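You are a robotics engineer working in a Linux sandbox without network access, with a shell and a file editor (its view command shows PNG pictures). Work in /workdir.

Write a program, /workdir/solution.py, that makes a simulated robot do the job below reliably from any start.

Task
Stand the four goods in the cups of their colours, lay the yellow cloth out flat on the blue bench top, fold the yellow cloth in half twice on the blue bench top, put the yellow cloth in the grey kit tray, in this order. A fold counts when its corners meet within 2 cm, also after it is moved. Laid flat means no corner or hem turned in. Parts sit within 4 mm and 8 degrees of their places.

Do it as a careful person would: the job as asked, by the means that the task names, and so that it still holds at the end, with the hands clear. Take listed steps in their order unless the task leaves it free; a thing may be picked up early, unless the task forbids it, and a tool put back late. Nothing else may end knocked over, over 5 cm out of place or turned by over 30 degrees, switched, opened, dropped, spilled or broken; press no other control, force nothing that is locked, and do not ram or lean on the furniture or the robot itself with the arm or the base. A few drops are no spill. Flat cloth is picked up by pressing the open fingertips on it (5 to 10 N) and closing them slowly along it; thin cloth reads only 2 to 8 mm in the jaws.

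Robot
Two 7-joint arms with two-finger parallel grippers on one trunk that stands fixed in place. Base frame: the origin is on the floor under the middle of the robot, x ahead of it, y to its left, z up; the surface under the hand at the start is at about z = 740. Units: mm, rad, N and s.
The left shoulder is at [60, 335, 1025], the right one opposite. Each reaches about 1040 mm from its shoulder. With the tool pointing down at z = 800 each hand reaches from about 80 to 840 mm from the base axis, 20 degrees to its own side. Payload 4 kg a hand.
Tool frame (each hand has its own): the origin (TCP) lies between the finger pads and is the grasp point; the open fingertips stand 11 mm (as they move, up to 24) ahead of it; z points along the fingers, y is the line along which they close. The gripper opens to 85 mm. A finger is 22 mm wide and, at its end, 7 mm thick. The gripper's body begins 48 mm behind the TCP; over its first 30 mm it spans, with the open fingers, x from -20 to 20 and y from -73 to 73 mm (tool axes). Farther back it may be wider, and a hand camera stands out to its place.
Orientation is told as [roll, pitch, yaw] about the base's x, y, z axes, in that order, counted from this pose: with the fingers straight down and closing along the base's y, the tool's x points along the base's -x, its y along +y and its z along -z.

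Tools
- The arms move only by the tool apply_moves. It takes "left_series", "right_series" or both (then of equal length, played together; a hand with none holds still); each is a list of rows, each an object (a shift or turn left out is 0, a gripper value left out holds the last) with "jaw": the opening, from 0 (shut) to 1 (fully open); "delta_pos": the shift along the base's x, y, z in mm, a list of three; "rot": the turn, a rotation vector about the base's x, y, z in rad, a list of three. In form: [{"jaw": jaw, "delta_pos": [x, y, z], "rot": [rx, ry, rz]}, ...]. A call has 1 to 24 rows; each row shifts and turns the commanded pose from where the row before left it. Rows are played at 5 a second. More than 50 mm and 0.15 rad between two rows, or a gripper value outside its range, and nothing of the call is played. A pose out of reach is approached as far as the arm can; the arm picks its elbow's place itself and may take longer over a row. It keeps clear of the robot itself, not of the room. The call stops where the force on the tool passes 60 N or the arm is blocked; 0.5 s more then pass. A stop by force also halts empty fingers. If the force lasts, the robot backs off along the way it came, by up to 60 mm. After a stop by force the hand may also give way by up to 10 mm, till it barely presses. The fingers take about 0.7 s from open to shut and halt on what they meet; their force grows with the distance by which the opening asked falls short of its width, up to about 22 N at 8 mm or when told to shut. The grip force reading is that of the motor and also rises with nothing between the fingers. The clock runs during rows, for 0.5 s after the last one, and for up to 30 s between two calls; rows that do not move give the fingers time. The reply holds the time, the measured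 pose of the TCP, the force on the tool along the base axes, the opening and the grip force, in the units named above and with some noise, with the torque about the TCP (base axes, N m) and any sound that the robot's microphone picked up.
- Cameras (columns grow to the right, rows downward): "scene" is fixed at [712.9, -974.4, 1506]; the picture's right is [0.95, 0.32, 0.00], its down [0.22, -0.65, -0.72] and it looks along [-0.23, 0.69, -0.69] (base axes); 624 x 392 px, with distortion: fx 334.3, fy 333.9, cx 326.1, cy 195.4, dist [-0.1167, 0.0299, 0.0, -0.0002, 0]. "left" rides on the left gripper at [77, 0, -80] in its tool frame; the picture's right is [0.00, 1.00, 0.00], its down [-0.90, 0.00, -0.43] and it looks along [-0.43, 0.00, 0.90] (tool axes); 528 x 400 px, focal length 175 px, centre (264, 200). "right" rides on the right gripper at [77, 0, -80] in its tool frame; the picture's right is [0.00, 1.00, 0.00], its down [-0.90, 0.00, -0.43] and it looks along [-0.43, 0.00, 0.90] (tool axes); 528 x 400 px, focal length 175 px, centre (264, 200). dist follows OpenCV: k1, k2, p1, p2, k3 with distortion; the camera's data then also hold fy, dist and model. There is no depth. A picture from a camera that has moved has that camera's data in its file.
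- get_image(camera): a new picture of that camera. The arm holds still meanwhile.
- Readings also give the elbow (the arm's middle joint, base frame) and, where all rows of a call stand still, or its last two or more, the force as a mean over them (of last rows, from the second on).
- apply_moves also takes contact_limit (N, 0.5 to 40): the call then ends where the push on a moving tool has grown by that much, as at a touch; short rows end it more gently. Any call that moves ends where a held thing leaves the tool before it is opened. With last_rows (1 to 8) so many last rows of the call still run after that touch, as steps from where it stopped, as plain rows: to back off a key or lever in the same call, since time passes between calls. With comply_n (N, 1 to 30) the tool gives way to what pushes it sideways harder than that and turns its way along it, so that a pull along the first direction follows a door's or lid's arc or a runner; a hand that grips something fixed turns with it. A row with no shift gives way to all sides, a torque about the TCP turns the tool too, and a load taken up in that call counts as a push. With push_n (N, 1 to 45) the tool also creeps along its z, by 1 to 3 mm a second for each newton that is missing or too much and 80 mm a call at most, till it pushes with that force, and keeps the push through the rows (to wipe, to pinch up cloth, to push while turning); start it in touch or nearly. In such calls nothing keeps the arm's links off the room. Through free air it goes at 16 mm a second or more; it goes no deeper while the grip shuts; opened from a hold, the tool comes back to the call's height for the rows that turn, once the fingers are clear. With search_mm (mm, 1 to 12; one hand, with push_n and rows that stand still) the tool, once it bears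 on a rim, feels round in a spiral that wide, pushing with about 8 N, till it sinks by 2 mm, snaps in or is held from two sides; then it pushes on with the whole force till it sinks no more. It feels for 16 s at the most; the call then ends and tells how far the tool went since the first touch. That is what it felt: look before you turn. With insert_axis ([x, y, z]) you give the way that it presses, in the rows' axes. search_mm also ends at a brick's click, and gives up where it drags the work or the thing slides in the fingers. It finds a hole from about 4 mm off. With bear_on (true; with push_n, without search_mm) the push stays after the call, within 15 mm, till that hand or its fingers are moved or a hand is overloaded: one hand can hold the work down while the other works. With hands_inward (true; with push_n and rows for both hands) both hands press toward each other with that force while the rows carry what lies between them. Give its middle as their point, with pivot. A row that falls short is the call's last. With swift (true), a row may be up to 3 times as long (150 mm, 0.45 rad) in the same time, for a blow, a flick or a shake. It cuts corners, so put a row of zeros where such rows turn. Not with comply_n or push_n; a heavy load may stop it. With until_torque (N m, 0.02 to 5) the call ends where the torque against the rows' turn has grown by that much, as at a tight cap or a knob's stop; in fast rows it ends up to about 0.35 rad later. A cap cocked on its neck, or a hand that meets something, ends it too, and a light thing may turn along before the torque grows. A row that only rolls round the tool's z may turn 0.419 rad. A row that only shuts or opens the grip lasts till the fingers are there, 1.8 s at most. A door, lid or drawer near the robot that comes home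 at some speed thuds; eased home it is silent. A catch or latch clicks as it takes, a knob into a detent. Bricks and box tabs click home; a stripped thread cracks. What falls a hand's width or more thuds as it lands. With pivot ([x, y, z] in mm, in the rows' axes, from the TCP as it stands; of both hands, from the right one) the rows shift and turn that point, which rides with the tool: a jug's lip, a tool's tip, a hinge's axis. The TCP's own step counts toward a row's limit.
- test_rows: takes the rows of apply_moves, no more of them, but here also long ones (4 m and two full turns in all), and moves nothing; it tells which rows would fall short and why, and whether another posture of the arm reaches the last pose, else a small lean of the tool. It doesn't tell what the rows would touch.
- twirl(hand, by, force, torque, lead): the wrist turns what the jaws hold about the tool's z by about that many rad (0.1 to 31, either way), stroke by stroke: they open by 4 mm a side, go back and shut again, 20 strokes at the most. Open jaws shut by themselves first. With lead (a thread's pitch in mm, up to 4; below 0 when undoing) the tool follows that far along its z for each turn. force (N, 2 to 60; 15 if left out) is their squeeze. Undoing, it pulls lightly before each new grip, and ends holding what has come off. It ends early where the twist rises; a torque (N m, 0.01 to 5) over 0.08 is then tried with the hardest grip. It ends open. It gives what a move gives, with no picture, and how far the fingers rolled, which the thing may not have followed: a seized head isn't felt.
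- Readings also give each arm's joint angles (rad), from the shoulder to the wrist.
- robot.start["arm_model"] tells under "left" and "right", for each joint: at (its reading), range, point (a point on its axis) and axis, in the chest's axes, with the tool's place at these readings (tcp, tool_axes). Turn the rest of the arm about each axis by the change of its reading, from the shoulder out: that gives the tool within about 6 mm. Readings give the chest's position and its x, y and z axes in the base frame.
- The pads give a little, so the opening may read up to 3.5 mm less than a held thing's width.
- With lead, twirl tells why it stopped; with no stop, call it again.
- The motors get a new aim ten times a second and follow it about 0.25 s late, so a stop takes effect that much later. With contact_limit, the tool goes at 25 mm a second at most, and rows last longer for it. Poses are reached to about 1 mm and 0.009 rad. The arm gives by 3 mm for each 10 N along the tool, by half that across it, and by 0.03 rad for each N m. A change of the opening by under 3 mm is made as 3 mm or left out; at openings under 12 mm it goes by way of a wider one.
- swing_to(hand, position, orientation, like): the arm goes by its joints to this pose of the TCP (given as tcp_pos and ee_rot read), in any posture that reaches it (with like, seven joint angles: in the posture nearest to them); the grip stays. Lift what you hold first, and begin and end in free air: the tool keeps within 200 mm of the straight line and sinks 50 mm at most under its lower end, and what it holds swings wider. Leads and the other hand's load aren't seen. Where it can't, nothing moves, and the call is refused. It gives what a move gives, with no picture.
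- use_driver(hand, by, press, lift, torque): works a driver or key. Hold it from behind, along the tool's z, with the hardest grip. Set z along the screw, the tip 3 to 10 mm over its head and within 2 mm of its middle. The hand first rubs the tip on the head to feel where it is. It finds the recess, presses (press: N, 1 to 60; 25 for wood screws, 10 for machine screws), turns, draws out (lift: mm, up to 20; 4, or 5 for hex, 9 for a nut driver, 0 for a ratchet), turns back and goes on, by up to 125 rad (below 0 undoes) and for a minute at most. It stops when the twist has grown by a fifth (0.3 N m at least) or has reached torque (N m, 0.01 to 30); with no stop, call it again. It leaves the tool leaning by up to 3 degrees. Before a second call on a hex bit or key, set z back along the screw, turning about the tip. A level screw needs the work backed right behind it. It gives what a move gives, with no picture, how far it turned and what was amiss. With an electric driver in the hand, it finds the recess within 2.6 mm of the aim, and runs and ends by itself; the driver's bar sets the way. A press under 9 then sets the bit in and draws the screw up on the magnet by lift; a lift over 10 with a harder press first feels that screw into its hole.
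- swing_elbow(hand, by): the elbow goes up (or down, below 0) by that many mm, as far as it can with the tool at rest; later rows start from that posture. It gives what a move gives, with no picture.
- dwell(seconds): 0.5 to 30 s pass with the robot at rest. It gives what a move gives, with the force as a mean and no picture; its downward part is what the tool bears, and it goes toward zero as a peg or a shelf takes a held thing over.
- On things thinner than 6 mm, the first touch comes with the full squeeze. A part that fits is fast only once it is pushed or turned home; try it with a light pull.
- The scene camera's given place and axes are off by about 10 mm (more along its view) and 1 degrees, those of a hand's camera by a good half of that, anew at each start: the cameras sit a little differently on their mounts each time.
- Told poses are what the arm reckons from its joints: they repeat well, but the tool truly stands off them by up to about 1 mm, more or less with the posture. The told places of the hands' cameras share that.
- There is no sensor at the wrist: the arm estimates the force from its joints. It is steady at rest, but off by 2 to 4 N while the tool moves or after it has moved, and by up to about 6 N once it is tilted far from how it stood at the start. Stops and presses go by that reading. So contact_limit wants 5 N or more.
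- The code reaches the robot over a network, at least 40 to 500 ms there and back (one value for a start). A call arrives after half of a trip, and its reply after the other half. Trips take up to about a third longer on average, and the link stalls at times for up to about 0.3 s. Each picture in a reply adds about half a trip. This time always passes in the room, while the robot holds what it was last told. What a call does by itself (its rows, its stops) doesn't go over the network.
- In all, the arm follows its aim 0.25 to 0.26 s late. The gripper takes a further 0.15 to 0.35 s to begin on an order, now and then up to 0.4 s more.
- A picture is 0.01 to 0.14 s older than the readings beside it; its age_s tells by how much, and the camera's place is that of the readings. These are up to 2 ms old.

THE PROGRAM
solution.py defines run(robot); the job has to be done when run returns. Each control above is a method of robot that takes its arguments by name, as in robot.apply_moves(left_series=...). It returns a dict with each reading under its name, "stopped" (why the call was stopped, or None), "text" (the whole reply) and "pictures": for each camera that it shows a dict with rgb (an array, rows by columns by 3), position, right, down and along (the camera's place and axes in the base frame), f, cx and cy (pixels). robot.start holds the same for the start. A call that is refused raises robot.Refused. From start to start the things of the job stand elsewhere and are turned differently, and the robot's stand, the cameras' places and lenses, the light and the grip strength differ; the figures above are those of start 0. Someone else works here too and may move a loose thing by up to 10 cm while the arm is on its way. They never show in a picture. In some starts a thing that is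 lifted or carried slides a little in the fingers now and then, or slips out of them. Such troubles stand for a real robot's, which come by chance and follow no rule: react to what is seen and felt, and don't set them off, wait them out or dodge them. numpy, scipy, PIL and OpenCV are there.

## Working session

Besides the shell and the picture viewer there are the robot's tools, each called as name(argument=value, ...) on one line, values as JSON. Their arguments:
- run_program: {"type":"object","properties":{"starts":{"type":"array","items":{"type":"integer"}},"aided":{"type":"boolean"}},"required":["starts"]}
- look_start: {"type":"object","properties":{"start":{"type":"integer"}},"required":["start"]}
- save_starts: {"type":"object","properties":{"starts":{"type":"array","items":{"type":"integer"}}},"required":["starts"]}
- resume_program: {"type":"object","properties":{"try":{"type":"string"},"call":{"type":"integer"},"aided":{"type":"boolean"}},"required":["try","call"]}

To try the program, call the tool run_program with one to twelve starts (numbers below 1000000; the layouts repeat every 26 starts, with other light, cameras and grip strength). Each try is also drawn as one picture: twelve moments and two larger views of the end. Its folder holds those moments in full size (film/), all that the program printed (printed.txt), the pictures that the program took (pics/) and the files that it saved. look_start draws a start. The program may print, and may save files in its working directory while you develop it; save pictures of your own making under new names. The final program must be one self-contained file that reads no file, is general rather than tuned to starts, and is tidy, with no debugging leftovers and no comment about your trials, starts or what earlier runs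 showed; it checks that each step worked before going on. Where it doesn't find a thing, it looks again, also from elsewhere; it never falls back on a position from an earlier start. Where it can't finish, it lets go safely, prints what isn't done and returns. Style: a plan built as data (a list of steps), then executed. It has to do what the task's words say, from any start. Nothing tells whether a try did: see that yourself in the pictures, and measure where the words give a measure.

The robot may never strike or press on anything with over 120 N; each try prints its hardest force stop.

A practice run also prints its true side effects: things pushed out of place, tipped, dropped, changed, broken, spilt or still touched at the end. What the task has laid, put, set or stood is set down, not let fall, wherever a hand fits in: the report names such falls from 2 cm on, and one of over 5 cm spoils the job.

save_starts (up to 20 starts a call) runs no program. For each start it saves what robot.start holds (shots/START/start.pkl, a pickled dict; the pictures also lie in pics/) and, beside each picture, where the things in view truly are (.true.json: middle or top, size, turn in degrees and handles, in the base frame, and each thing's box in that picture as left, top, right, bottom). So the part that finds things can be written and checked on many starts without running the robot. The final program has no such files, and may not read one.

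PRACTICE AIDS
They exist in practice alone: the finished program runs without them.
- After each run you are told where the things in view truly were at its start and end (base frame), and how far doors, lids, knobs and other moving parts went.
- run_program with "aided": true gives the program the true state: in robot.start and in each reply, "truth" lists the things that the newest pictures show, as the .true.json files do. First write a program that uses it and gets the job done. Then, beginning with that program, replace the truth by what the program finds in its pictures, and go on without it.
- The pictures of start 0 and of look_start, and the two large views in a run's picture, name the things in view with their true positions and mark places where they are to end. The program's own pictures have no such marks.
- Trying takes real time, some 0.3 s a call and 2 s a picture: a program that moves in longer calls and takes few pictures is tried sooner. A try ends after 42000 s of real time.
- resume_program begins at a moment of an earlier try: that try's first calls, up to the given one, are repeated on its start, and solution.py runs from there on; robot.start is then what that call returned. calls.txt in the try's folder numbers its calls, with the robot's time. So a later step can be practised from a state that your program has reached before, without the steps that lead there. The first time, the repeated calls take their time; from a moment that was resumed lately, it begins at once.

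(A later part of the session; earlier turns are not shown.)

```bash
cd /workdir && cat src/10_head.py src/20_arms.py src/50_job.py src/90_plan.py
```

```text
"""Stand four goods in their cups, spread a cloth, fold it twice and lay it in the tray.

Lengths are in mm and angles in rad, in the robot's base frame unless said otherwise.
The job is the list PLAN at the end of this file; run() works through it.
"""
import contextlib
import itertools
from collections import namedtuple
from functools import cached_property

import cv2
import numpy as np
from scipy.ndimage import gaussian_filter1d, map_coordinates, minimum_filter1d
from scipy.optimize import least_squares
from scipy.spatial.transform import Rotation

HANDS = ("left", "right")
SIDE = {"left": 1.0, "right": -1.0}
UP = np.array([0.0, 0.0, 1.0])
BENCH_Z = 740.0


class Trouble(Exception):
    """A step cannot go on as planned."""


def note(*words):
    """Tell how the job is going."""
    print(*words)


def norm(v):
    return float(np.linalg.norm(v))


def unit(v):
    v = np.asarray(v, float)
    return v / max(norm(v), 1e-9)


def wrap(angle):
    return (angle + np.pi) % (2 * np.pi) - np.pi


def heading(v):
    return float(np.arctan2(v[1], v[0]))


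def along(angle):
    return np.array([np.cos(angle), np.sin(angle)])


def across(v):
    """A level vector turned a quarter turn to the left."""
    return np.array([-v[1], v[0]])


def at(xy, z):
    """Level coordinates (one point or many) raised to a height."""
    xy = np.asarray(xy, float)[..., :2]
    return np.concatenate([xy, np.broadcast_to(np.asarray(z, float)[..., None], xy.shape[:-1] + (1,))], -1)


def turn(rotvec):
    return Rotation.from_rotvec(rotvec).as_matrix()
# ---------------------------------------------------------------- arms

FINGERS_DOWN = np.diag([-1.0, 1.0, -1.0])
JAW_MAX = 85.0
UPPER_ARM, FOREARM, WRIST_TO_TCP = 421.0, 314.0, 309.5
SHOULDER = {hand: np.array([60.0, 335.0 * SIDE[hand], 1025.0]) for hand in HANDS}

Pose = namedtuple("Pose", "pos rot jaw", defaults=(None, None, None))
Posture = namedtuple("Posture", "elbow wrist span bend roll")


def fingertip(opening):
    """How far the fingertips stand ahead of the TCP; they swing forward as they shut."""
    return np.sqrt(57.5 ** 2 - (opening / 2 - 5.5) ** 2) - 33.0


def tool(yaw, pitch=0.0, lean=(0.0, 0.0)):
    """Tool axes: pitched about the closing line, turned by yaw, then leant so that the fingers
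    point toward the level vector lean, by its length."""
    return turn([lean[1], -lean[0], 0.0]) @ turn(UP * yaw) @ turn([0.0, pitch, 0.0]) @ FINGERS_DOWN


def yaw_of(rot):
    return heading(rot[:, 1]) - np.pi / 2


def posture(hand, pos, rot):
    """Roughly how the arm stands at a pose, with the elbow up."""
    wrist = pos - WRIST_TO_TCP * rot[:, 2] - SHOULDER[hand]
    span = min(norm(wrist), UPPER_ARM + FOREARM - 1.0)
    out = unit(wrist)
    ahead = (span ** 2 + UPPER_ARM ** 2 - FOREARM ** 2) / (2 * span)
    elbow = ahead * out + np.sqrt(max(UPPER_ARM ** 2 - ahead ** 2, 0.0)) * unit(UP - out * out[2])
    forearm = unit(span * out - elbow)
    hinge = unit(np.cross(forearm, rot[:, 2]))
    roll = np.arctan2(-SIDE[hand] * hinge @ rot[:, 0], -hinge @ rot[:, 1])
    bend = np.arccos(np.clip(forearm @ rot[:, 2], -1, 1))
    return Posture(SHOULDER[hand] + elbow, SHOULDER[hand] + wrist, norm(wrist), float(bend), float(roll))


def ease(hand, pos, rot):
    """How far a pose lies inside the arm's comfortable range, in mm (below 0: outside it)."""
    _, _, span, bend, roll = posture(hand, pos, rot)
    return min(722.0 - span, span - 275.0, 200 * (1.92 - bend), 200 * (bend - 0.3), 200 * (2.95 - abs(roll)))


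def roll_room(hand, poses):
    """Like ease, for the wrist's roll on the way through several poses."""
    return 200 * (2.95 - np.abs(np.unwrap([posture(hand, pose.pos, pose.rot).roll for pose in poses])).max())


def arm_gap(poses):
    """Roughly the least distance between the two arms."""
    balls = []
    for hand, pose in poses.items():
        elbow, wrist = posture(hand, pose.pos, pose.rot)[:2]
        middles = np.r_[np.linspace(pose.pos - 60 * pose.rot[:, 2], wrist, 7), np.linspace(wrist, elbow, 8),
                        pose.pos + np.array([[75.0, 0, -87], [62, 0, -150]]) @ pose.rot.T]
        balls.append((middles, np.r_[60, 60, 60, 62, 66, 70, 70, [60] * 8, 36, 45]))
    (a, radii_a), (b, radii_b) = balls
    return float((np.linalg.norm(a[:, None] - b, axis=2) - radii_a[:, None] - radii_b).min())


def drawn_in(hand, pose):
    """The pose moved level toward the shoulder as far as the arm's length requires."""
    wrist = pose.pos - WRIST_TO_TCP * pose.rot[:, 2] - SHOULDER[hand]
    excess = norm(wrist[:2]) - np.sqrt(max(728.0 ** 2 - wrist[2] ** 2, 0.0))
    return pose._replace(pos=pose.pos - max(excess, 0.0) * unit(at(wrist, 0.0)))


class Chain:
    """One arm's joints. It follows a path with the least joint motion, so its elbow wanders."""

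    def __init__(self, model, chest):
        self.at, self.ranges, self.points, self.axes, self.tcp = (np.array(model[key], float)
                                                                  for key in ("at", "range", "point", "axis", "tcp"))
        self.chest = np.array(chest, float)

    def frames(self, joints):
        """A point on each joint's axis, these axes, and the TCP."""
        rot, shift, points, axes = np.eye(3), self.chest, [], []
        for point, axis, own in zip(self.points, self.axes, turn(self.axes * (joints - self.at)[:, None])):
            points.append(rot @ point + shift)
            axes.append(rot @ axis)
            rot = rot @ own
            shift = points[-1] - rot @ point
        return np.array(points), np.array(axes), rot @ self.tcp + shift

    def after(self, joints, row):
        """The joints after a row."""
        for _ in range(3):
            points, axes, tcp = self.frames(joints)
            jacobian = np.c_[np.cross(axes, tcp - points) / 1000, axes]
            twist = np.r_[np.divide(row["delta_pos"], 1000), row["rot"]] / 3
            joints = joints + jacobian @ np.linalg.solve(jacobian.T @ jacobian + 1e-5 * np.eye(6), twist)
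        return joints

    def strays(self, joints, wall):
        """Whether the elbow should be brought back to its highest place: near the side wall or a joint's end,
        or when it has swung far, the hand is in free air and the upper arm would not then stand upright."""
        points, _, tcp = self.frames(joints)
        elbow, out = points[3] - points[1], unit(points[5] - points[1])
        aside = elbow - (elbow @ out) * out
        top = unit(UP - out * out[2])
        highest, swivel = elbow - aside + norm(aside) * top, np.arccos(np.clip(unit(aside) @ top, -1, 1))
        if points[3][1] > wall - 85 and elbow[1] > highest[1] + 20:
            return True
        if np.abs(self.ranges - joints[:, None]).min() < 0.1 and swivel > 0.15:
            return True
        return swivel > 0.35 and norm(aside) > 90 and tcp[2] > BENCH_Z + 85 and highest[:2] @ unit(out[:2]) > 110


class Arms:
    """Moves the hands along straight legs between absolute poses and keeps the latest readings."""

    def __init__(self, robot):
        self.robot = robot
        self.state = robot.start
        self.chains = {hand: Chain(self.state["arm_model"][hand], self.state["chest position"]) for hand in HANDS}
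        self.side_wall, self.cramped = np.inf, set()

    def pos(self, hand):
        return np.array(self.state[hand + "_tcp_pos"], float)

    def rot(self, hand):
        return Rotation.from_euler("xyz", self.state[hand + "_ee_rot"]).as_matrix() @ FINGERS_DOWN

    def opening(self, hand):
        return float(self.state[hand + "_gripper_width"])

    def tip(self, hand):
        return self.pos(hand) + self.rot(hand)[:, 2] * fingertip(self.opening(hand))

    def force(self, hand):
        return np.array(self.state.get(hand + "_mean force", self.state[hand + "_contact_force"]), float)

    def call(self, control, **arguments):
        try:
            self.state = getattr(self.robot, control)(**arguments)
        except self.robot.Refused as refusal:
            raise Trouble(f"{control} was refused: {refusal}") from refusal
        return self.state

    @staticmethod
    def _turns(hand, start, goal, joint):
        """Split a change of orientation into a roll about the tool's axis, taken the way round that
        the last joint allows from its present angle, and a tilt."""
        tilt = np.cross(start.rot[:, 2], goal.rot[:, 2])
        tilt = unit(tilt) * np.arctan2(norm(tilt), start.rot[:, 2] @ goal.rot[:, 2])
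        rest = start.rot.T @ turn(-tilt) @ goal.rot
        roll = np.arctan2(rest[1, 0], rest[0, 0])
        if abs(roll) > 0.7:
            change = posture(hand, goal.pos, goal.rot).roll - joint
            roll += 2 * np.pi * np.round((SIDE[hand] * change - roll) / (2 * np.pi))
        return roll, tilt

    def trace(self, legs):
        """The poses, row by row, of legs given as dicts: hand -> Pose, 'step' (mm a row), 'rows' (at least)."""
        hands = [hand for hand in HANDS if any(hand in leg for leg in legs)]
        path = {hand: [Pose(self.pos(hand), self.rot(hand))] for hand in hands}
        joints = {hand: self.state[hand + "_joint angles"][6] for hand in hands}
        for leg in legs:
            count, changes = leg.get("rows", 1), {}
            for hand in hands:
                start, goal = path[hand][-1], leg.get(hand, Pose())
                goal = Pose(start.pos if goal.pos is None else np.asarray(goal.pos, float),
                            start.rot if goal.rot is None else goal.rot, goal.jaw)
                roll, tilt = self._turns(hand, start, goal, joints[hand])
                joints[hand] += SIDE[hand] * roll
                changes[hand] = start, goal, roll, tilt
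                count = max(count, int(np.ceil(norm(goal.pos - start.pos) / leg.get("step", 48.0))),
                            int(np.ceil(np.hypot(roll, norm(tilt)) / 0.145)))
            for count in itertools.count(count):
                rows = {hand: [drawn_in(hand, Pose(start.pos + share * (goal.pos - start.pos),
                                                   turn(share * tilt) @ start.rot @ turn(UP * share * roll), goal.jaw))
                               for share in np.arange(1, count + 1) / count]
                        for hand, (start, goal, roll, tilt) in changes.items()}
                if all(norm(a.pos - b.pos) < 49.5 for h in hands for a, b in zip(path[h][-1:] + rows[h], rows[h])):
                    break
            for hand in hands:
                path[hand] += rows[hand]
        return path

    def _steady_rows(self, hand, rows, least):
        """How many of the rows, and at least so many, can be played before the elbow strays."""
        joints = np.array(self.state[hand + "_joint angles"], float)
        for count, row in enumerate(rows):
            if count >= least and self.chains[hand].strays(joints, self.side_wall):
                return count
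            joints = self.chains[hand].after(joints, row)
        return len(rows)

    def move(self, *legs, **options):
        """Play the legs, and raise the elbows on the way where they stray. Returns why the robot stopped
        or fell short, or None."""
        series = {}
        for hand, poses in self.trace(legs).items():
            rows = series[hand] = []
            for before, after in zip(poses, poses[1:]):
                rows.append({"delta_pos": (after.pos - before.pos).tolist(),
                             "rot": Rotation.from_matrix(after.rot @ before.rot.T).as_rotvec().tolist()})
                if after.jaw is not None:
                    rows[-1]["jaw"] = float(np.clip(after.jaw / JAW_MAX, 0.0, 1.0))
        least = dict.fromkeys(series, 24 if options else 1)
        while total := len(next(iter(series.values()))):
            size = int(np.ceil(total / np.ceil(total / 24)))
            steady = {hand: self._steady_rows(hand, rows[:size], least[hand]) for hand, rows in series.items()}
            count = min(steady.values())
            reply = self.call("apply_moves", **{hand + "_series": rows[:count] for hand, rows in series.items()}, **options)
            short = [key for key in reply if "out of reach" in key]
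            self.cramped |= {key.split()[0] for key in short}
            if reply["stopped"] or short:
                return reply["stopped"] or short[0]
            for hand in series:
                if steady[hand] < min(size, count + 3):
                    if self.call("swing_elbow", hand=hand, by=200.0)["stopped"]:
                        return self.state["stopped"]
                    least[hand] = 2 if norm(np.subtract(self.state[hand + "_elbow"], reply[hand + "_elbow"])) > 10 else 8
                series[hand] = series[hand][count:]
        return None
# ---------------------------------------------------------------- what the robot knows, and looking around

def hand_boxes(opening):
    """The hand as boxes in tool axes: their middles and half sizes."""
    tip, half = fingertip(opening), opening / 2
    spans = [((-20, 20), (-max(half + 31, 58), max(half + 31, 58)), (-78, -48)),    # body
             ((-42, 42), (-62, 62), (-105, -78)),
             ((-62, 46), (-46, 46), (-330, -105)),                                # wrist
             ((35, 108), (-16, 16), (-112, -62)),                                 # camera
             ((35, 95), (-48, 48), (-180, -120))]
    for s in (-1, 1):
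        spans += [((-11, 11), sorted((s * half, s * (half + 9))), (tip - 22, tip)),
                  ((-13, 13), sorted((s * half, s * (half + 17))), (tip - 42, tip - 22)),
                  ((-20, 20), sorted((s * half, s * (half + 31))), (-48, tip - 42))]
    spans = np.array(spans, float)
    return spans.mean(2), (spans[..., 1] - spans[..., 0]) / 2


def hand_corners(pose):
    middles, halves = hand_boxes(pose.jaw)
    signs = np.array(list(itertools.product((-1, 1), repeat=3)))
    return pose.pos + (middles[:, None] + halves[:, None] * signs).reshape(-1, 3) @ pose.rot.T


def hand_gap(pose, points, boxes=slice(None)):
    """The least distance from the hand to any of the points."""
    if not len(points):
        return 99.0
    middles, halves = hand_boxes(pose.jaw)
    over = np.abs(((points - pose.pos) @ pose.rot)[:, None] - middles[boxes]) - halves[boxes]
    return float((np.linalg.norm(np.maximum(over, 0), axis=2) + np.minimum(over.max(2), 0)).min())


TRAVEL_Z = BENCH_Z + 135  # fingertips at this height pass over every good


def above(pose, z=TRAVEL_Z):
    """The pose raised until the lowest part of the hand is at z."""
    return pose._replace(pos=pose.pos + UP * (z - hand_corners(pose)[:, 2].min()))


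class Job:
    """The robot together with all that it has found out."""

    def __init__(self, robot):
        self.robot, self.arms = robot, Arms(robot)
        self.cameras, self.views = {}, []
        for hand in HANDS:
            picture = robot.start["pictures"][hand]
            self.cameras[hand] = Camera(picture, self.arms.pos(hand))
            self.cameras[hand].balance(picture)
            self.views.append(View(hand, self.cameras[hand], picture, self.arms.pos(hand)))
        self.bench = self.tray = None
        self.goods, self.seated, self.lost, self.load = {}, set(), set(), None
        self.heap = np.zeros((0, 3))
        self.cloth = self.crease = None      # the cloth's outline, and the side of it that is its last fold
        self.cloth_place = np.array([500.0, 200.0])
        self.missed_folds = 0

    def look(self, hand):
        picture = self.robot.get_image(camera=hand)["pictures"][hand]
        self.views = self.views[-15:] + [View(hand, self.cameras[hand], picture, self.arms.pos(hand))]
        return self.views[-1]

    def pose(self, hand):
        return Pose(self.arms.pos(hand), self.arms.rot(hand), self.arms.opening(hand))

    def go(self, *legs, **options):
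        """Move, and treat any stop as trouble."""
        stopped = self.arms.move(*legs, **options)
        if stopped:
            raise Trouble(stopped)

    def rise(self, hand):
        """A leg straight up to where the hand passes over all goods, if it is not there yet."""
        here = self.pose(hand)
        return {hand: Pose(at(here.pos, max(here.pos[2], above(here).pos[2])))}

    def travel(self, hand, goal):
        """Legs that take the empty hand over everything to a pose above the goods."""
        start = self.rise(hand)[hand].pos
        path = self.arms.trace([{hand: Pose(start)}, {hand: goal}])[hand]
        lowest = min(hand_corners(pose._replace(jaw=goal.jaw))[:, 2].min() for pose in path if pose.pos[2] > start[2] - 1 or pose.jaw is not None)
        extra = UP * max(0.0, TRAVEL_Z - 5 - lowest)
        return [{hand: Pose(start + extra)}, {hand: goal._replace(pos=goal.pos + extra)}, {hand: goal}]

    def shift(self, goals):
        """Take both hands over the goods to their goals: together, or one after the other if that keeps the arms apart."""
        def gap(legs):
            path = self.arms.trace(legs)
            return min(15.0, *(arm_gap(dict(zip(HANDS, poses))) for poses in zip(path["left"][1:], path["right"][1:])))

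        rise = {**self.rise("left"), **self.rise("right")}
        orders = [[goals]] + [[{hand: goals[hand]} for hand in order] for order in itertools.permutations(HANDS)]
        self.go(*max(([rise] + legs for legs in orders), key=gap), {})

    def unwind(self):
        """Lift each empty hand whose arm has fallen short of a pose, and swing that arm back to how it stood at first."""
        start = self.robot.start
        for hand in sorted(self.arms.cramped):
            self.arms.move({hand: Pose(at(self.arms.pos(hand), max(self.arms.pos(hand)[2], TRAVEL_Z + 80)))})
            if self.arms.pos(hand)[2] > TRAVEL_Z + 60:
                with contextlib.suppress(Trouble):
                    self.arms.call("swing_to", hand=hand, position=list(start[hand + "_tcp_pos"]),
                                   orientation=list(start[hand + "_ee_rot"]), like=list(start[hand + "_joint angles"]))
        self.arms.cramped.clear()

    def look_from(self, hand, pose):
        self.go(*self.travel(hand, pose), {})
        return self.look(hand)

    def wall_gap(self, pose):
        """The least distance from the hand to the walls behind and left of the bench."""
        return float(self.bench.margins(hand_corners(pose))[:, [1, 3]].min())

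    def obstacles(self, without=None):
        """Points on the tray and on the goods."""
        ahead, left = (np.linspace(-half, half, int(half / 4)) for half in TRAY_HALF)
        rim = [self.tray.point(u, v) for u in ahead for v in left[[0, -1]]]
        rim += [self.tray.point(u, v) for u in (ahead[0], CUP_ROW - 35, ahead[-1]) for v in left]
        cups = [self.tray.cup(colour) + (radius + 2) * circle(16) for colour, (_, radius) in CUPS.items()]
        goods = [placing.cloud() for colour, placing in self.goods.items() if colour != without]
        return np.concatenate([at(rim, TRAY_RIM_Z), at(np.concatenate(cups), CUP_RIM_Z)] + goods)

    def resting(self, hand):
        """A pose high up at the hand's own side, out of the other hand's way."""
        y = min(self.bench.left - 190, 340.0) if hand == "left" else -400.0
        return Pose(np.array([400.0, y, 1080.0]), tool(SIDE[hand] * 1.2), JAW_MAX)


def viewpoint(hand, xy, z, yaw, pitch=0.0):
    """A pose from which the hand's camera has xy well in view, drawn in until the arm reaches it."""
    rot = tool(yaw, pitch)
    pos = at(xy, z) + at(along(yaw), 0.0) * (77 - (z + 80 - BENCH_Z) * np.tan(0.36 - pitch))
    for _ in range(60):
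        if ease(hand, pos, rot) > 0:
            break
        outward = unit(at(pos - SHOULDER[hand], 0.0))
        pos = pos + 10 * outward * (1 if norm((pos - SHOULDER[hand])[:2]) < 450 else -1)
    return Pose(pos, rot, JAW_MAX)


def facing(hand, xy, twist):
    """The yaw that points away from the hand's shoulder toward xy, twisted the way that its wrist turns."""
    return heading(xy - SHOULDER[hand][:2]) + SIDE[hand] * twist


def bench_tour(job, height=1020.0):
    """Pictures from above that together cover the bench."""
    bench = job.bench
    for hand, y in (("right", bench.right + 250), ("right", bench.right + 500), ("left", bench.left - 280)):
        for x in (bench.near + 180, bench.far - 150):
            xy = np.array([x, y])
            other = HANDS[hand == "left"]
            job.go({hand: Pose(at(job.arms.pos(hand), max(job.arms.pos(hand)[2], TRAVEL_Z + 40)))},
                   {hand: viewpoint(hand, xy, height, facing(hand, xy, 0.5)), other: job.resting(other)}, {})
            yield job.look(hand)


def trace_heap(views, bench):
    """Points that are yellow in every picture that shows them."""
    grid = np.stack(np.meshgrid(np.arange(bench.near, bench.far, 12.0), np.arange(bench.right, bench.left, 12.0),
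                                BENCH_Z + np.array([8.0, 30, 50, 70])), -1).reshape(-1, 3)
    yellow, bare = np.zeros(len(grid)), np.zeros(len(grid))
    for view in views:
        pixels = view.project(grid)
        yellow += view.inside(pixels) * sample(view.mask("yellow"), pixels)
        bare += view.inside(pixels) * sample(view.mask("blue"), pixels)
    return grid[(yellow > 1.5) & (bare < 0.5)]


def get_bearings(job):
    """Look at the cups and the bench's edges from several poses, and calibrate both cameras on them."""
    job.bench = rough_bench(job.views)
    job.arms.side_wall = job.bench.left
    found = next(filter(None, map(spot_cups, itertools.chain(job.views[-1:], bench_tour(job)))), None)
    if not found:
        raise Trouble("the tray's cups were not found")
    job.tray = found[0]
    for _ in range(3):
        cups = job.tray.point(CUP_ROW, 0)
        end = np.array([(job.bench.near + job.bench.far) / 2 - 60, job.bench.left - 230])
        views = []
        for z, twist, pitch in ((1000, 0.25, 0.0), (880, 0.25, 0.25), (880, 1.6, 0.1), (880, 3.1, 0.1)):
            left = Pose(at([np.clip(end[0], 420, 600), min(end[1], 330)], z + 15), tool(twist + 0.4 * (twist < 3), 0.0), JAW_MAX)
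            job.go({"right": viewpoint("right", cups, z, facing("right", cups, twist), pitch), "left": left}, {})
            views += [job.look(hand) for hand in HANDS]
        job.bench, job.tray, agreement = calibrate(views, job.cameras)
        if agreement > 0.85:
            job.arms.side_wall = job.bench.left
            job.heap = trace_heap(views, job.bench)
            if len(job.heap):
                job.cloth_place = job.heap[:, :2].mean(0)
            return
    raise Trouble("the cameras could not be calibrated")
# ---------------------------------------------------------------- the plan

def stand_clear(job):
    """Check that the goods still stand in their cups, and take the hands away."""
    check_cups(job)
    if len(job.seated) < len(GOODS):
        stand_goods(job)
    job.shift(PARKED)


# After trouble in a step, the hands let go by its release, and the plan goes on so many steps back.
Step = namedtuple("Step", "title action release back tries")

PLAN = [
    Step("find the bench and the tray", get_bearings, Job.unwind, back=0, tries=2),
    Step("stand the four goods in their cups", stand_goods, free_carrier, back=0, tries=3),
    Step("lay the cloth out flat", spread_cloth, free_hands, back=0, tries=2),
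    Step("fold the cloth in half", fold_once, free_hands, back=1, tries=5),
    Step("fold the cloth in half again", fold_again, free_hands, back=2, tries=4),
    Step("put the cloth in the tray", stow_cloth, free_hands, back=3, tries=3),
    Step("check the tray and stand clear", stand_clear, free_carrier, back=0, tries=2),
]


def run(robot):
    job, index, failures = Job(robot), 0, [0] * len(PLAN)
    while index < len(PLAN):
        step = PLAN[index]
        try:
            step.action(job)
            note(f"Done: {step.title}.")
            index += 1
        except Trouble as trouble:
            note(f"Could not {step.title}: {trouble}.")
            with contextlib.suppress(Trouble):
                step.release(job)
            failures[index] += 1
            if failures[index] == step.tries:
                with contextlib.suppress(Trouble):
                    job.shift(PARKED)
                note("Not done: " + "; ".join(step.title for step in PLAN[index:]) + ".")
                return
            index -= step.back
```

```bash
cd /workdir && cat src/70_cloth_seen.py src/73_smooth.py src/74_spread.py
```

```text
# ---------------------------------------------------------------- the cloth's outline

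CLOTH = 315.0    # side of the square cloth
SPACING = 2.0    # between the points of an outline


def cross(a, b):
    return a[..., 0] * b[..., 1] - a[..., 1] * b[..., 0]


class Outline:
    """The cloth's silhouette on a level surface, as evenly spaced points that run anticlockwise."""

    def __init__(self, points):
        points = gaussian_filter1d(points, 0.8, axis=0, mode="wrap")
        area = cross(points, np.roll(points, -1, 0)).sum() / 2
        loop = np.r_[points, points[:1]][::int(np.sign(area))]
        run = np.r_[0, np.cumsum(np.linalg.norm(np.diff(loop, axis=0), axis=1))]
        self.points = np.stack([np.interp(np.arange(0, run[-1], SPACING), run, loop[:, k]) for k in (0, 1)], 1)
        self.area = abs(float(area))
        moments = cv2.moments(self.points.astype(np.float32))
        self.middle = np.array([moments["m10"], moments["m01"]]) / moments["m00"]

    @property
    def spread(self):
        """The share of the cloth's full area that it covers."""
        return self.area / CLOTH ** 2

    def angles(self, arm):
        """The inner angle at every point, between the points that far before and after it."""
        steps = int(arm / SPACING)
        before, after = (np.roll(self.points, shift, 0) - self.points for shift in (steps, -steps))
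        return np.arctan2(cross(after, before), (after * before).sum(1)) % (2 * np.pi)

    @cached_property
    def corners(self):
        """Indices of the points where the outline bends sharply outward."""
        angles = (self.angles(10.0) + self.angles(24.0) + self.angles(44.0)) / 3
        return np.flatnonzero((angles == minimum_filter1d(angles, 17, mode="wrap")) & (angles < 2.5))

    def between(self, first, last):
        """The points from one index on to another."""
        return self.points[(first + np.arange((last - first) % len(self.points) + 1)) % len(self.points)]

    def depth(self, xy):
        """How far a point lies inside the outline."""
        return cv2.pointPolygonTest(self.points.astype(np.float32), tuple(map(float, xy)), True)

    @cached_property
    def frame(self):
        """The four corners, anticlockwise, of the quadrilateral whose sides fit the outline best."""
        corners = cv2.boxPoints(cv2.minAreaRect(self.points.astype(np.float32))).astype(float)
        corners = corners[::int(np.sign(cross(corners[1] - corners[0], corners[2] - corners[1])))]
        for _ in range(3):
            sides = np.roll(corners, -1, 0) - corners
            offsets = self.points[:, None] - corners
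            nearest = np.abs(cross(sides, offsets) / np.linalg.norm(sides, axis=1)).argmin(1)
            shares = (offsets * sides).sum(2) / (sides ** 2).sum(1)
            lines = []
            for k in range(4):
                points = self.points[(nearest == k) & (np.abs(shares[:, k] - 0.5) < 0.42)]
                points = points if len(points) > 5 else corners[[k, (k + 1) % 4]]
                lines.append(cv2.fitLine(points.astype(np.float32), cv2.DIST_L1, 0, 0.01, 0.01).reshape(2, 2))
            if any(abs(cross(lines[k - 1][0], lines[k][0])) < 0.5 for k in range(4)):
                break
            corners = np.array([p + u * cross(q - p, v) / cross(u, v)
                                for (u, p), (v, q) in zip(lines[-1:] + lines, lines)], float)
        return corners

    @property
    def sides(self):
        return np.linalg.norm(np.roll(self.frame, -1, 0) - self.frame, axis=1)

    @property
    def corner_gaps(self):
        """How far the outline stays from each corner of its frame."""
        return np.linalg.norm(self.points[:, None] - self.frame, axis=2).min(0)

    def corner_toward(self, way):
        """The index of the frame's corner that lies farthest in a direction."""
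        return int(np.argmax(self.frame @ way))

    def side_toward(self, way):
        """The index of the frame's side, and of its first corner, that faces a direction."""
        return int(np.argmax(cross(way, np.roll(self.frame, -1, 0) - self.frame)))

    def side_point(self, k, share=0.5):
        """The place on the outline at a share of the way along the frame's side k, and the inward direction there."""
        a, b, c, d = np.roll(self.frame, -k, 0)
        point = a + share * (b - a)
        inward = unit(d + share * (c - d) - point)
        offsets = self.points - point
        close = (np.abs(cross(offsets, inward)) < 30) & (offsets @ inward < 60)
        return point + inward * (np.median(offsets[close] @ inward) if close.any() else 0.0), inward

    @property
    def raggedness(self):
        """The greatest distance from the outline to its frame."""
        frame = self.frame.astype(np.float32)
        return max(abs(cv2.pointPolygonTest(frame, tuple(point), True)) for point in self.points)


def trace_cloth(view, level=BENCH_Z + 2):
    """The outline of the largest yellow patch in a picture (or None), and whether all of it shows."""
    count, labels, stats, _ = cv2.connectedComponentsWithStats(cv2.morphologyEx(view.mask("yellow"), cv2.MORPH_CLOSE, disc(1)))
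    if count < 2 or stats[1:, cv2.CC_STAT_AREA].max() < 300:
        return None, False
    patch = (labels == 1 + stats[1:, cv2.CC_STAT_AREA].argmax()).astype(np.uint8)
    pixels, normals = view.outline(patch)
    if len(pixels) < 30:
        return None, False
    beyond = pixels + 4 * normals
    fingers = (sample(view.hsv[..., 1], beyond) < 0.2) & (beyond[:, 1] > 0.55 * view.size[1])
    whole = view.inside(cv2.findNonZero(patch)[:, 0], 5).all() and fingers.sum() < 4
    return Outline(view.on_level(pixels, level)), bool(whole)


def bluntness(view, outline, k):
    """How far the cloth's border in a close picture stays from where the edges at the outline's corner k would meet."""
    corner = outline.frame[k]
    points = view.on_level(view.outline(view.mask("yellow"))[0], BENCH_Z + 2)
    points = points[np.linalg.norm(points - corner, axis=1) < 90]
    lines = []
    for j in (1, -1):
        edge = unit(outline.frame[(k + j) % 4] - corner)
        near = points[(np.abs((points - corner) @ edge - 36) < 20) & (np.abs(cross(edge, points - corner)) < 14)]
        if len(near) < 10:
            return max(outline.corner_gaps[k], 12.0)
        lines.append((np.median(cross(edge, near - corner)), edge))
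    offsets, edges = zip(*lines)
    meeting = corner + np.linalg.solve([across(edge) for edge in edges], offsets)
    outward = -unit(edges[0] + edges[1])
    return float(((meeting - points) @ outward).min())
# ---------------------------------------------------------------- smoothing the cloth with the fingertips

BLUNT = 5.0    # a corner that ends this far short of a right angle's tip is turned in or pleated


def stroke_poses(hand, way, yaw):
    """Poses of one orientation with the shut fingertips just above the places along a way."""
    rot = max((reaching(hand, at(xy, BENCH_Z), yaw) for xy in way), key=slant).rot
    return [Pose(at(xy, BENCH_Z + 5) - rot[:, 2] * fingertip(0.0), rot, 0.0) for xy in way]


def stroke_options(job, hand, way):
    """The hand's poses along a way at its three best yaws, as (comfort, poses)."""
    options = []
    for twist in np.arange(8) * np.pi / 4:
        poses = stroke_poses(hand, way, heading(way[-1] - way[0]) + twist)
        comfort = min(30.0, 3 * clearance(job, poses), *(ease(hand, pose.pos, pose.rot) for pose in poses))
        options.append((comfort - 6 * abs(np.cos(twist)) - 25 * slant(poses[0]) - 100 * (comfort < 0), poses))
    return sorted(options, key=lambda option: -option[0])[:3]


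def plan_strokes(job, ways):
    """Share two ways out to the hands and turn each hand as suits it best. Returns the comfort and the poses."""
    options = []
    for order in itertools.permutations(ways):
        choices = [stroke_options(job, hand, way) for hand, way in zip(HANDS, order)]
        for (first, left), (second, right) in itertools.product(*choices):
            pairs = [dict(zip(HANDS, poses)) for poses in zip(left, right)]
            gap = min(map(arm_gap, pairs + [hovering(pairs[0]), hovering(pairs[-1])]))
            options.append((first + second + min(gap, 20) - 100 * (gap < 0), {"left": left, "right": right}))
    return max(options, key=lambda option: option[0])


def start_stroke(job, way, push):
    """Touch the cloth at the start of a way with the shut fingertips of the hand that suits it best. Returns that hand
    and its poses along the way at the height of the touch."""
    comfort, hand, poses = max(((comfort - 20 * arm_cost, hand, poses) for arm_cost, hand in enumerate(HANDS)
                                for comfort, poses in stroke_options(job, hand, way)), key=lambda option: option[0])
    if comfort < -50:
        return None, []
    debug_stroke({hand: poses}, push)
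    approach(job, {hand: poses[0]})
    job.go({hand: Pose(), "rows": 3}, push_n=push)
    return hand, [pose._replace(pos=pose.pos + job.arms.pos(hand) - poses[0].pos) for pose in poses]


def end_stroke(job, poses):
    job.go({**{hand: Pose(job.arms.pos(hand) + 40 * UP) for hand in poses}, "step": 20}, hovering(poses))
    look_at_cloth(job)


def tug(job, k):
    """Press a fingertip on the very tip of the cloth's corner k and draw it outward, which opens a pleat behind it."""
    outline = job.cloth
    outward = unit(outline.frame[k] - outline.middle)
    tip = outline.points[np.argmax(outline.points @ outward)]
    hand, poses = start_stroke(job, [tip - 2 * outward, outline.frame[k] + 14 * outward], 4.0)
    if hand:
        job.go({hand: poses[1], "step": 8}, push_n=4.0)
        end_stroke(job, {hand: poses[1]})


def brush(job, k):
    """Sweep a fingertip outward just above the cloth's corner k, which turns a flap on top of it out,
    and press that flat."""
    corner, gap = job.cloth.frame[k], job.cloth.corner_gaps[k]
    hand, poses = start_stroke(job, [corner + depth * unit(job.cloth.middle - corner) for depth in (2 * gap + 28, 12, 2)], 3.0)
    if hand:
        start, end, tip = (Pose(pose.pos + 3 * UP) for pose in poses)
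        job.go({hand: start}, {hand: end, "step": 8})
        job.go({hand: tip, "rows": 4}, push_n=5.0)
        end_stroke(job, {hand: poses[2]})


def corner_spot(outline, k, depth):
    """The place nearest to the frame's corner k that lies this deep inside the outline."""
    corner = outline.frame[k % 4]
    grid = corner + np.stack(np.meshgrid(*[np.arange(-120.0, 121, 3)] * 2), -1).reshape(-1, 2)
    for xy in grid[np.argsort(np.linalg.norm(grid - corner, axis=1))]:
        if outline.depth(xy) >= depth:
            return xy
    return outline.middle


def plan_tow(job, outline, k):
    """Poses for both hands that draw the cloth away by the corners of side k, or None if there is no room for it."""
    first, second = (corner_spot(outline, k + j, 15.0) for j in (0, 1))
    edge = unit(second - first)
    outward = -across(edge)
    wider = np.clip((CLOTH - 35 - norm(second - first)) / 2, 0, 10) * edge
    for distance in (90.0, 65.0, 40.0):
        if cloth_room(job, outline.frame[[k, (k + 1) % 4]] + distance * outward).min() > -12:
            comfort, poses = plan_strokes(job, [[xy, xy + distance / 2 * outward + side * wider, xy + distance * outward + side * wider]
                                               for xy, side in ((first, -1), (second, 1))])
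            if comfort > -50:
                return poses
    return None


def tow(job, k):
    """Press the shut fingertips on the corners of side k and draw the cloth along, which straightens all that trails."""
    arms, poses = job.arms, plan_tow(job, job.cloth, k)
    if not poses:
        return
    debug_stroke(poses)
    approach(job, {hand: path[0] for hand, path in poses.items()})
    job.go({**{hand: Pose() for hand in HANDS}, "rows": 3}, push_n=4.5)
    shifts = {hand: arms.pos(hand) - path[0].pos for hand, path in poses.items()}
    job.go(*({**{hand: Pose(path[k].pos + shifts[hand]) for hand, path in poses.items()}, "step": 12} for k in (1, 2)), push_n=4.5)
    job.cloth_place = job.cloth.middle + (poses["left"][-1].pos - poses["left"][0].pos)[:2]
    end_stroke(job, {hand: path[-1] for hand, path in poses.items()})


def is_square(outline):
    """Whether the outline is the cloth's whole square, with no hem turned in."""
    debug("square?", outline.spread, outline.sides, outline.corner_gaps, outline.raggedness)
    return outline.spread > 0.97 and outline.sides.min() > CLOTH - 11 and outline.raggedness < 5 + 0.7 * outline.corner_gaps.max()


def is_sharp(job, k):
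    """Whether the cloth's corner k lies out to its tip; unless it plainly does not, look at it closely."""
    if job.cloth.corner_gaps[k] > 14:
        return False
    xy = np.minimum(job.cloth.frame[k], [job.bench.far - 100, job.bench.left - 170])
    job.shift(with_parked({"left": overhead(xy, 240)}))
    gap = bluntness(job.look("left"), job.cloth, k)
    debug_corner(job, k, gap)
    return gap < BLUNT


def open_corner(job, way):
    """Work on the corner that lies in a direction until it is sharp. Returns whether it is."""
    for remedy in (tug, brush, tug, None):
        k = job.cloth.corner_toward(way)
        if is_sharp(job, k):
            return True
        if not remedy or job.cloth.corner_gaps[k] > 36:
            return False
        remedy(job, k)


def smooth_cloth(job, direction):
    """Tow the cloth against the direction of its lay, to the sides and forward while that may help, and open its
    corners. Returns the directions of the corners that stay turned in, or None if it needs another lay anyway."""
    for _ in range(2):
        for way, least in zip((-direction, across(direction), -across(direction), direction), (0.72, 0.85, 0.88, 0.9)):
            if is_square(job.cloth) or job.cloth.spread < least:
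                break
            k = job.cloth.side_toward(way)
            if job.cloth.corner_gaps[[k, (k + 1) % 4]].max() < 26:
                tow(job, k)
        if job.cloth.spread < 0.91 or job.cloth.corner_gaps.max() > 36:
            return None
        blunt = [way for way in job.cloth.frame - job.cloth.middle if not open_corner(job, way)]
        if blunt or is_square(job.cloth):
            return blunt
    return None
# ---------------------------------------------------------------- spreading the cloth

# One lift and lay: by a "tip" alone, by the two ends of the "length", or by the corners of an "edge";
# a "turn" is a lift by two opposite sides after which the cloth is laid the other side up.
Lift = namedtuple("Lift", "kind hold lay length")


def tip_grip(outline, index, opening=48.0):
    """A grip that closes across a tip of the outline."""
    tip = outline.points[index]
    flanks = outline.points[(index + np.r_[-22:-8, 9:23]) % len(outline.points)]
    inward = unit(flanks.mean(0) - tip)
    return Grip(tip + 26 * inward, heading(inward), opening)


def flank_grip(outline, index, partner, opening):
    """A grip on the edge beside a tip, on the side that lies farther from the line to the partner tip."""
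    points = outline.points
    flanks = [points[(index + way * np.array([26, 36, 46])) % len(points)][::way] for way in (1, -1)]
    axis = unit(points[partner] - points[index])
    before, place, after = max(flanks, key=lambda flank: abs(cross(axis, flank[1] - points[index])))
    inward = across(unit(after - before))
    return Grip(place + 12 * inward, heading(inward), opening)


def corner_grip(outline, index, partner, opening):
    """A grip at a corner that closes along the edge toward the partner corner, with the inner finger at rest."""
    if outline.angles(50.0)[index] < 1.2:
        return tip_grip(outline, index)
    corner = outline.points[index]
    edge = unit(outline.points[partner] - corner)
    inward = across(edge) * np.sign(cross(edge, outline.middle - corner))
    xy = corner + edge * (opening / 2 + 5) + 11 * inward
    for _ in range(20):
        inner, outer = (outline.depth(xy + side * opening / 2 * edge) for side in (1, -1))
        if inner < 8:
            xy = xy + 1.5 * inward
        elif outer < 4:
            xy = xy + 1.5 * edge
    return Grip(xy, heading(inward), opening, opening / 2 * edge)


def edge_pairs(outline, last):
    """Pairs of corners, as (cost, first, second), ordered by how much they look like the ends of one of the
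    cloth's own edges. What trailed in the last lay hung lowest, so it is a true corner."""
    points, angles = outline.points, outline.angles(30.0)
    ahead = points @ last.lay.direction if last else np.zeros(len(points))
    ahead = (ahead - ahead.min()) / (200 if outline.spread > 0.92 else 15)
    pairs = []
    for first, second in itertools.permutations(outline.corners, 2):
        chord = points[second] - points[first]
        offsets = cross(outline.between(first, second) - points[first], unit(chord))
        if 210 < norm(chord) < 345 and offsets.max() < 70:
            cost = max(CLOTH - 5 - norm(chord), 3 * (norm(chord) - CLOTH - 8), 0) / 25
            cost += offsets.max() / 12 - offsets.min() / 25 + ahead[[first, second]].min()
            bluntness = np.maximum(np.abs(angles[[first, second]] - np.pi / 2) - 0.2, 0).sum()
            pairs.append((cost + bluntness * (2 if outline.spread > 0.6 else 1), first, second))
    return sorted(pairs)


def lift_by_two(job, kind, grips):
    """The lift by two grips, laid sideways on, or None if the arms cannot make it."""
    def lays_for(hold):
        body = cross(along(hold.heading), job.cloth.middle - hold.middle)
        signs = [np.sign(body) * (1 if kind == "turn" else -1)] if abs(body) > 40 else [1, -1]
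        angles = np.pi / 2 + np.array([0, 0.3, -0.3])
        return plan_lays(job, angles, hold.span, max(hold.span, CLOTH), [460, 400, 340], signs)

    hold, lay, comfort = best_hold(job, grips, lays_for)
    debug("comfort", comfort)
    length = 230.0 if kind == "turn" else 295 * min(1.0, 295 / hold.span)
    return Lift(kind, hold, lay, length) if comfort > 0 and hold.span > 165 else None


def side_grips(outline, k, share, inset, opening):
    """Grips that close along side k, at a share of its length, and along the opposite side, straight across."""
    return [Grip(point + inset * inward, heading(inward), opening)
            for point, inward in (outline.side_point(k, share), outline.side_point((k + 2) % 4, 1 - share))]


def lift_to_turn(job, way, opening):
    """The lift that turns the cloth over. It leaves a wide flap with the corner that lies in this direction on top."""
    k = job.cloth.corner_toward(way)
    options = sorted([(k, 0.22), ((k - 1) % 4, 0.78)], key=lambda side: abs(job.cloth.side_point(*side)[1][0]))
    return next(filter(None, (lift_by_two(job, "turn", side_grips(job.cloth, *side, 12.0, opening)) for side in options)), None)


def lift_by_edge(job, last, limit, opening):
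    outline = job.cloth
    for cost, first, second in edge_pairs(outline, last)[:4]:
        debug("pair", cost, outline.points[first].round(), outline.points[second].round())
        grips = [corner_grip(outline, first, second, opening), corner_grip(outline, second, first, opening)]
        lift = cost < limit and lift_by_two(job, "edge", grips)
        if lift:
            lift.hold.slack = np.clip(CLOTH - 8 - norm(outline.points[first] - outline.points[second]), 0, 14)
            return lift
    return None


def lift_by_length(job, last, opening):
    """One grip is taken beside the blunter end, so that the two free corners do not come to lie on each other."""
    outline, points = job.cloth, job.cloth.points
    distances = np.linalg.norm(points[:, None] - points, axis=2)
    ends = np.unravel_index(distances.argmax(), distances.shape)
    if distances.max() < 290:
        return None
    if last.kind == "tip":
        sharp, blunt = sorted(ends, key=lambda end: -points[end] @ last.lay.direction)
    else:
        sharp, blunt = sorted(ends, key=lambda end: outline.angles(60.0)[end])
    second = flank_grip(outline, blunt, sharp, opening) if distances.max() > 350 else tip_grip(outline, blunt)
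    return lift_by_two(job, "length", [tip_grip(outline, sharp), second])


def lift_by_tip(job, last, opening):
    """The lift by the tip that trailed last, else by another one, else by a place within the outline."""
    outline = job.cloth
    merits = np.linalg.norm(outline.points - outline.middle, axis=1) - 12 * outline.angles(24.0)
    if last:
        merits -= outline.points @ last.lay.direction
    tips = sorted({*outline.corners, merits.argmax()}, key=lambda index: -merits[index])
    grips = [tip_grip(outline, index, opening) for index in tips[:4]]
    grips += [Grip((point + outline.middle) / 2, yaw, opening)
              for point in [outline.middle, *outline.points[tips[:4]]] for yaw in job.tray.yaw + np.array([0, np.pi / 2])]
    lays = plan_lays(job, [0.0, -0.5], 0.0, 220, [490, 450, 410], [1])
    for grip in grips:
        hold, lay, comfort = best_hold(job, [grip], lambda _: lays)
        if comfort > -5 and outline.depth(grip.xy) > 0:
            return Lift("tip", hold, lay, 410.0)
    raise Trouble("the cloth lies out of reach")


def next_lift(job, history, misses, blunt):
    """Choose how to lift the cloth next. Hung from one tip, it shows a true corner; hung by its length, a second
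    one next to it; hung by these two, it opens. A narrow grip takes the top layer alone but may miss."""
    spread, last, kinds = job.cloth.spread, (history or [None])[-1], [lift.kind for lift in history]
    opening = (44.0 if spread > 0.85 else 40.0 if spread > 0.56 else 36.0) + 5 * min(misses, 4)
    lift = blunt and lift_to_turn(job, blunt[0], opening)
    if spread > 0.8 or spread > 0.56 and kinds[-6:] != ["edge"] * 6 or kinds[-1:] == ["length"]:
        lift = lift or lift_by_edge(job, last, 9.0, opening)
    elif kinds[-1:] != ["edge"]:
        lift = lift_by_edge(job, last, 1.2, opening)
    # Where the first rounds have not opened the cloth, it is hung from two tips in turn.
    second_tip = kinds.count("tip") > 2 and kinds[-1] == "tip" != kinds[-2]
    if not lift and kinds[-1:] != ["length"] and "tip" in kinds[-3:] and not second_tip:
        lift = lift_by_length(job, last, opening)
    return lift or lift_by_tip(job, last, (40.0 if kinds.count("tip") > 1 else 48.0) + 6 * min(misses, 5))


def spread_cloth(job):
    """Lift and lay the cloth, each time by better corners, and smooth it until it lies flat and ready to fold."""
    history, misses = [], 0
    for _ in range(40):
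        try:
            look_at_cloth(job)
            last = history[-1] if history else None
            blunt = None if last and last.kind == "turn" else smooth_cloth(job, last.lay.direction if last else along(0.0))
            if blunt == [] and plan_first_fold(job):
                return
            lift = next_lift(job, history, misses, blunt)
            debug_hold(lift.hold, lift.lay, lift.kind)
            if not pinch(job, lift.hold):
                misses += 1
                continue
            hang_and_lay(job, lift.hold, lift.lay, lift.length, 12.0)
            open_hands(job, {hand: SIDE[hand] * norm(grip.draw) * along(lift.lay.heading)
                             for hand, grip in lift.hold.grips.items()}, 56.0)
            history, misses = history + [lift], 0
            job.cloth_place = lift.lay.end - lift.length / 2 * lift.lay.direction
        except Trouble as trouble:
            note(f"The cloth needs another try: {trouble}.")
            free_hands(job)
            history, misses = [], misses + 1
            if misses > 7:
                break
    raise Trouble("the cloth does not lie flat")
```

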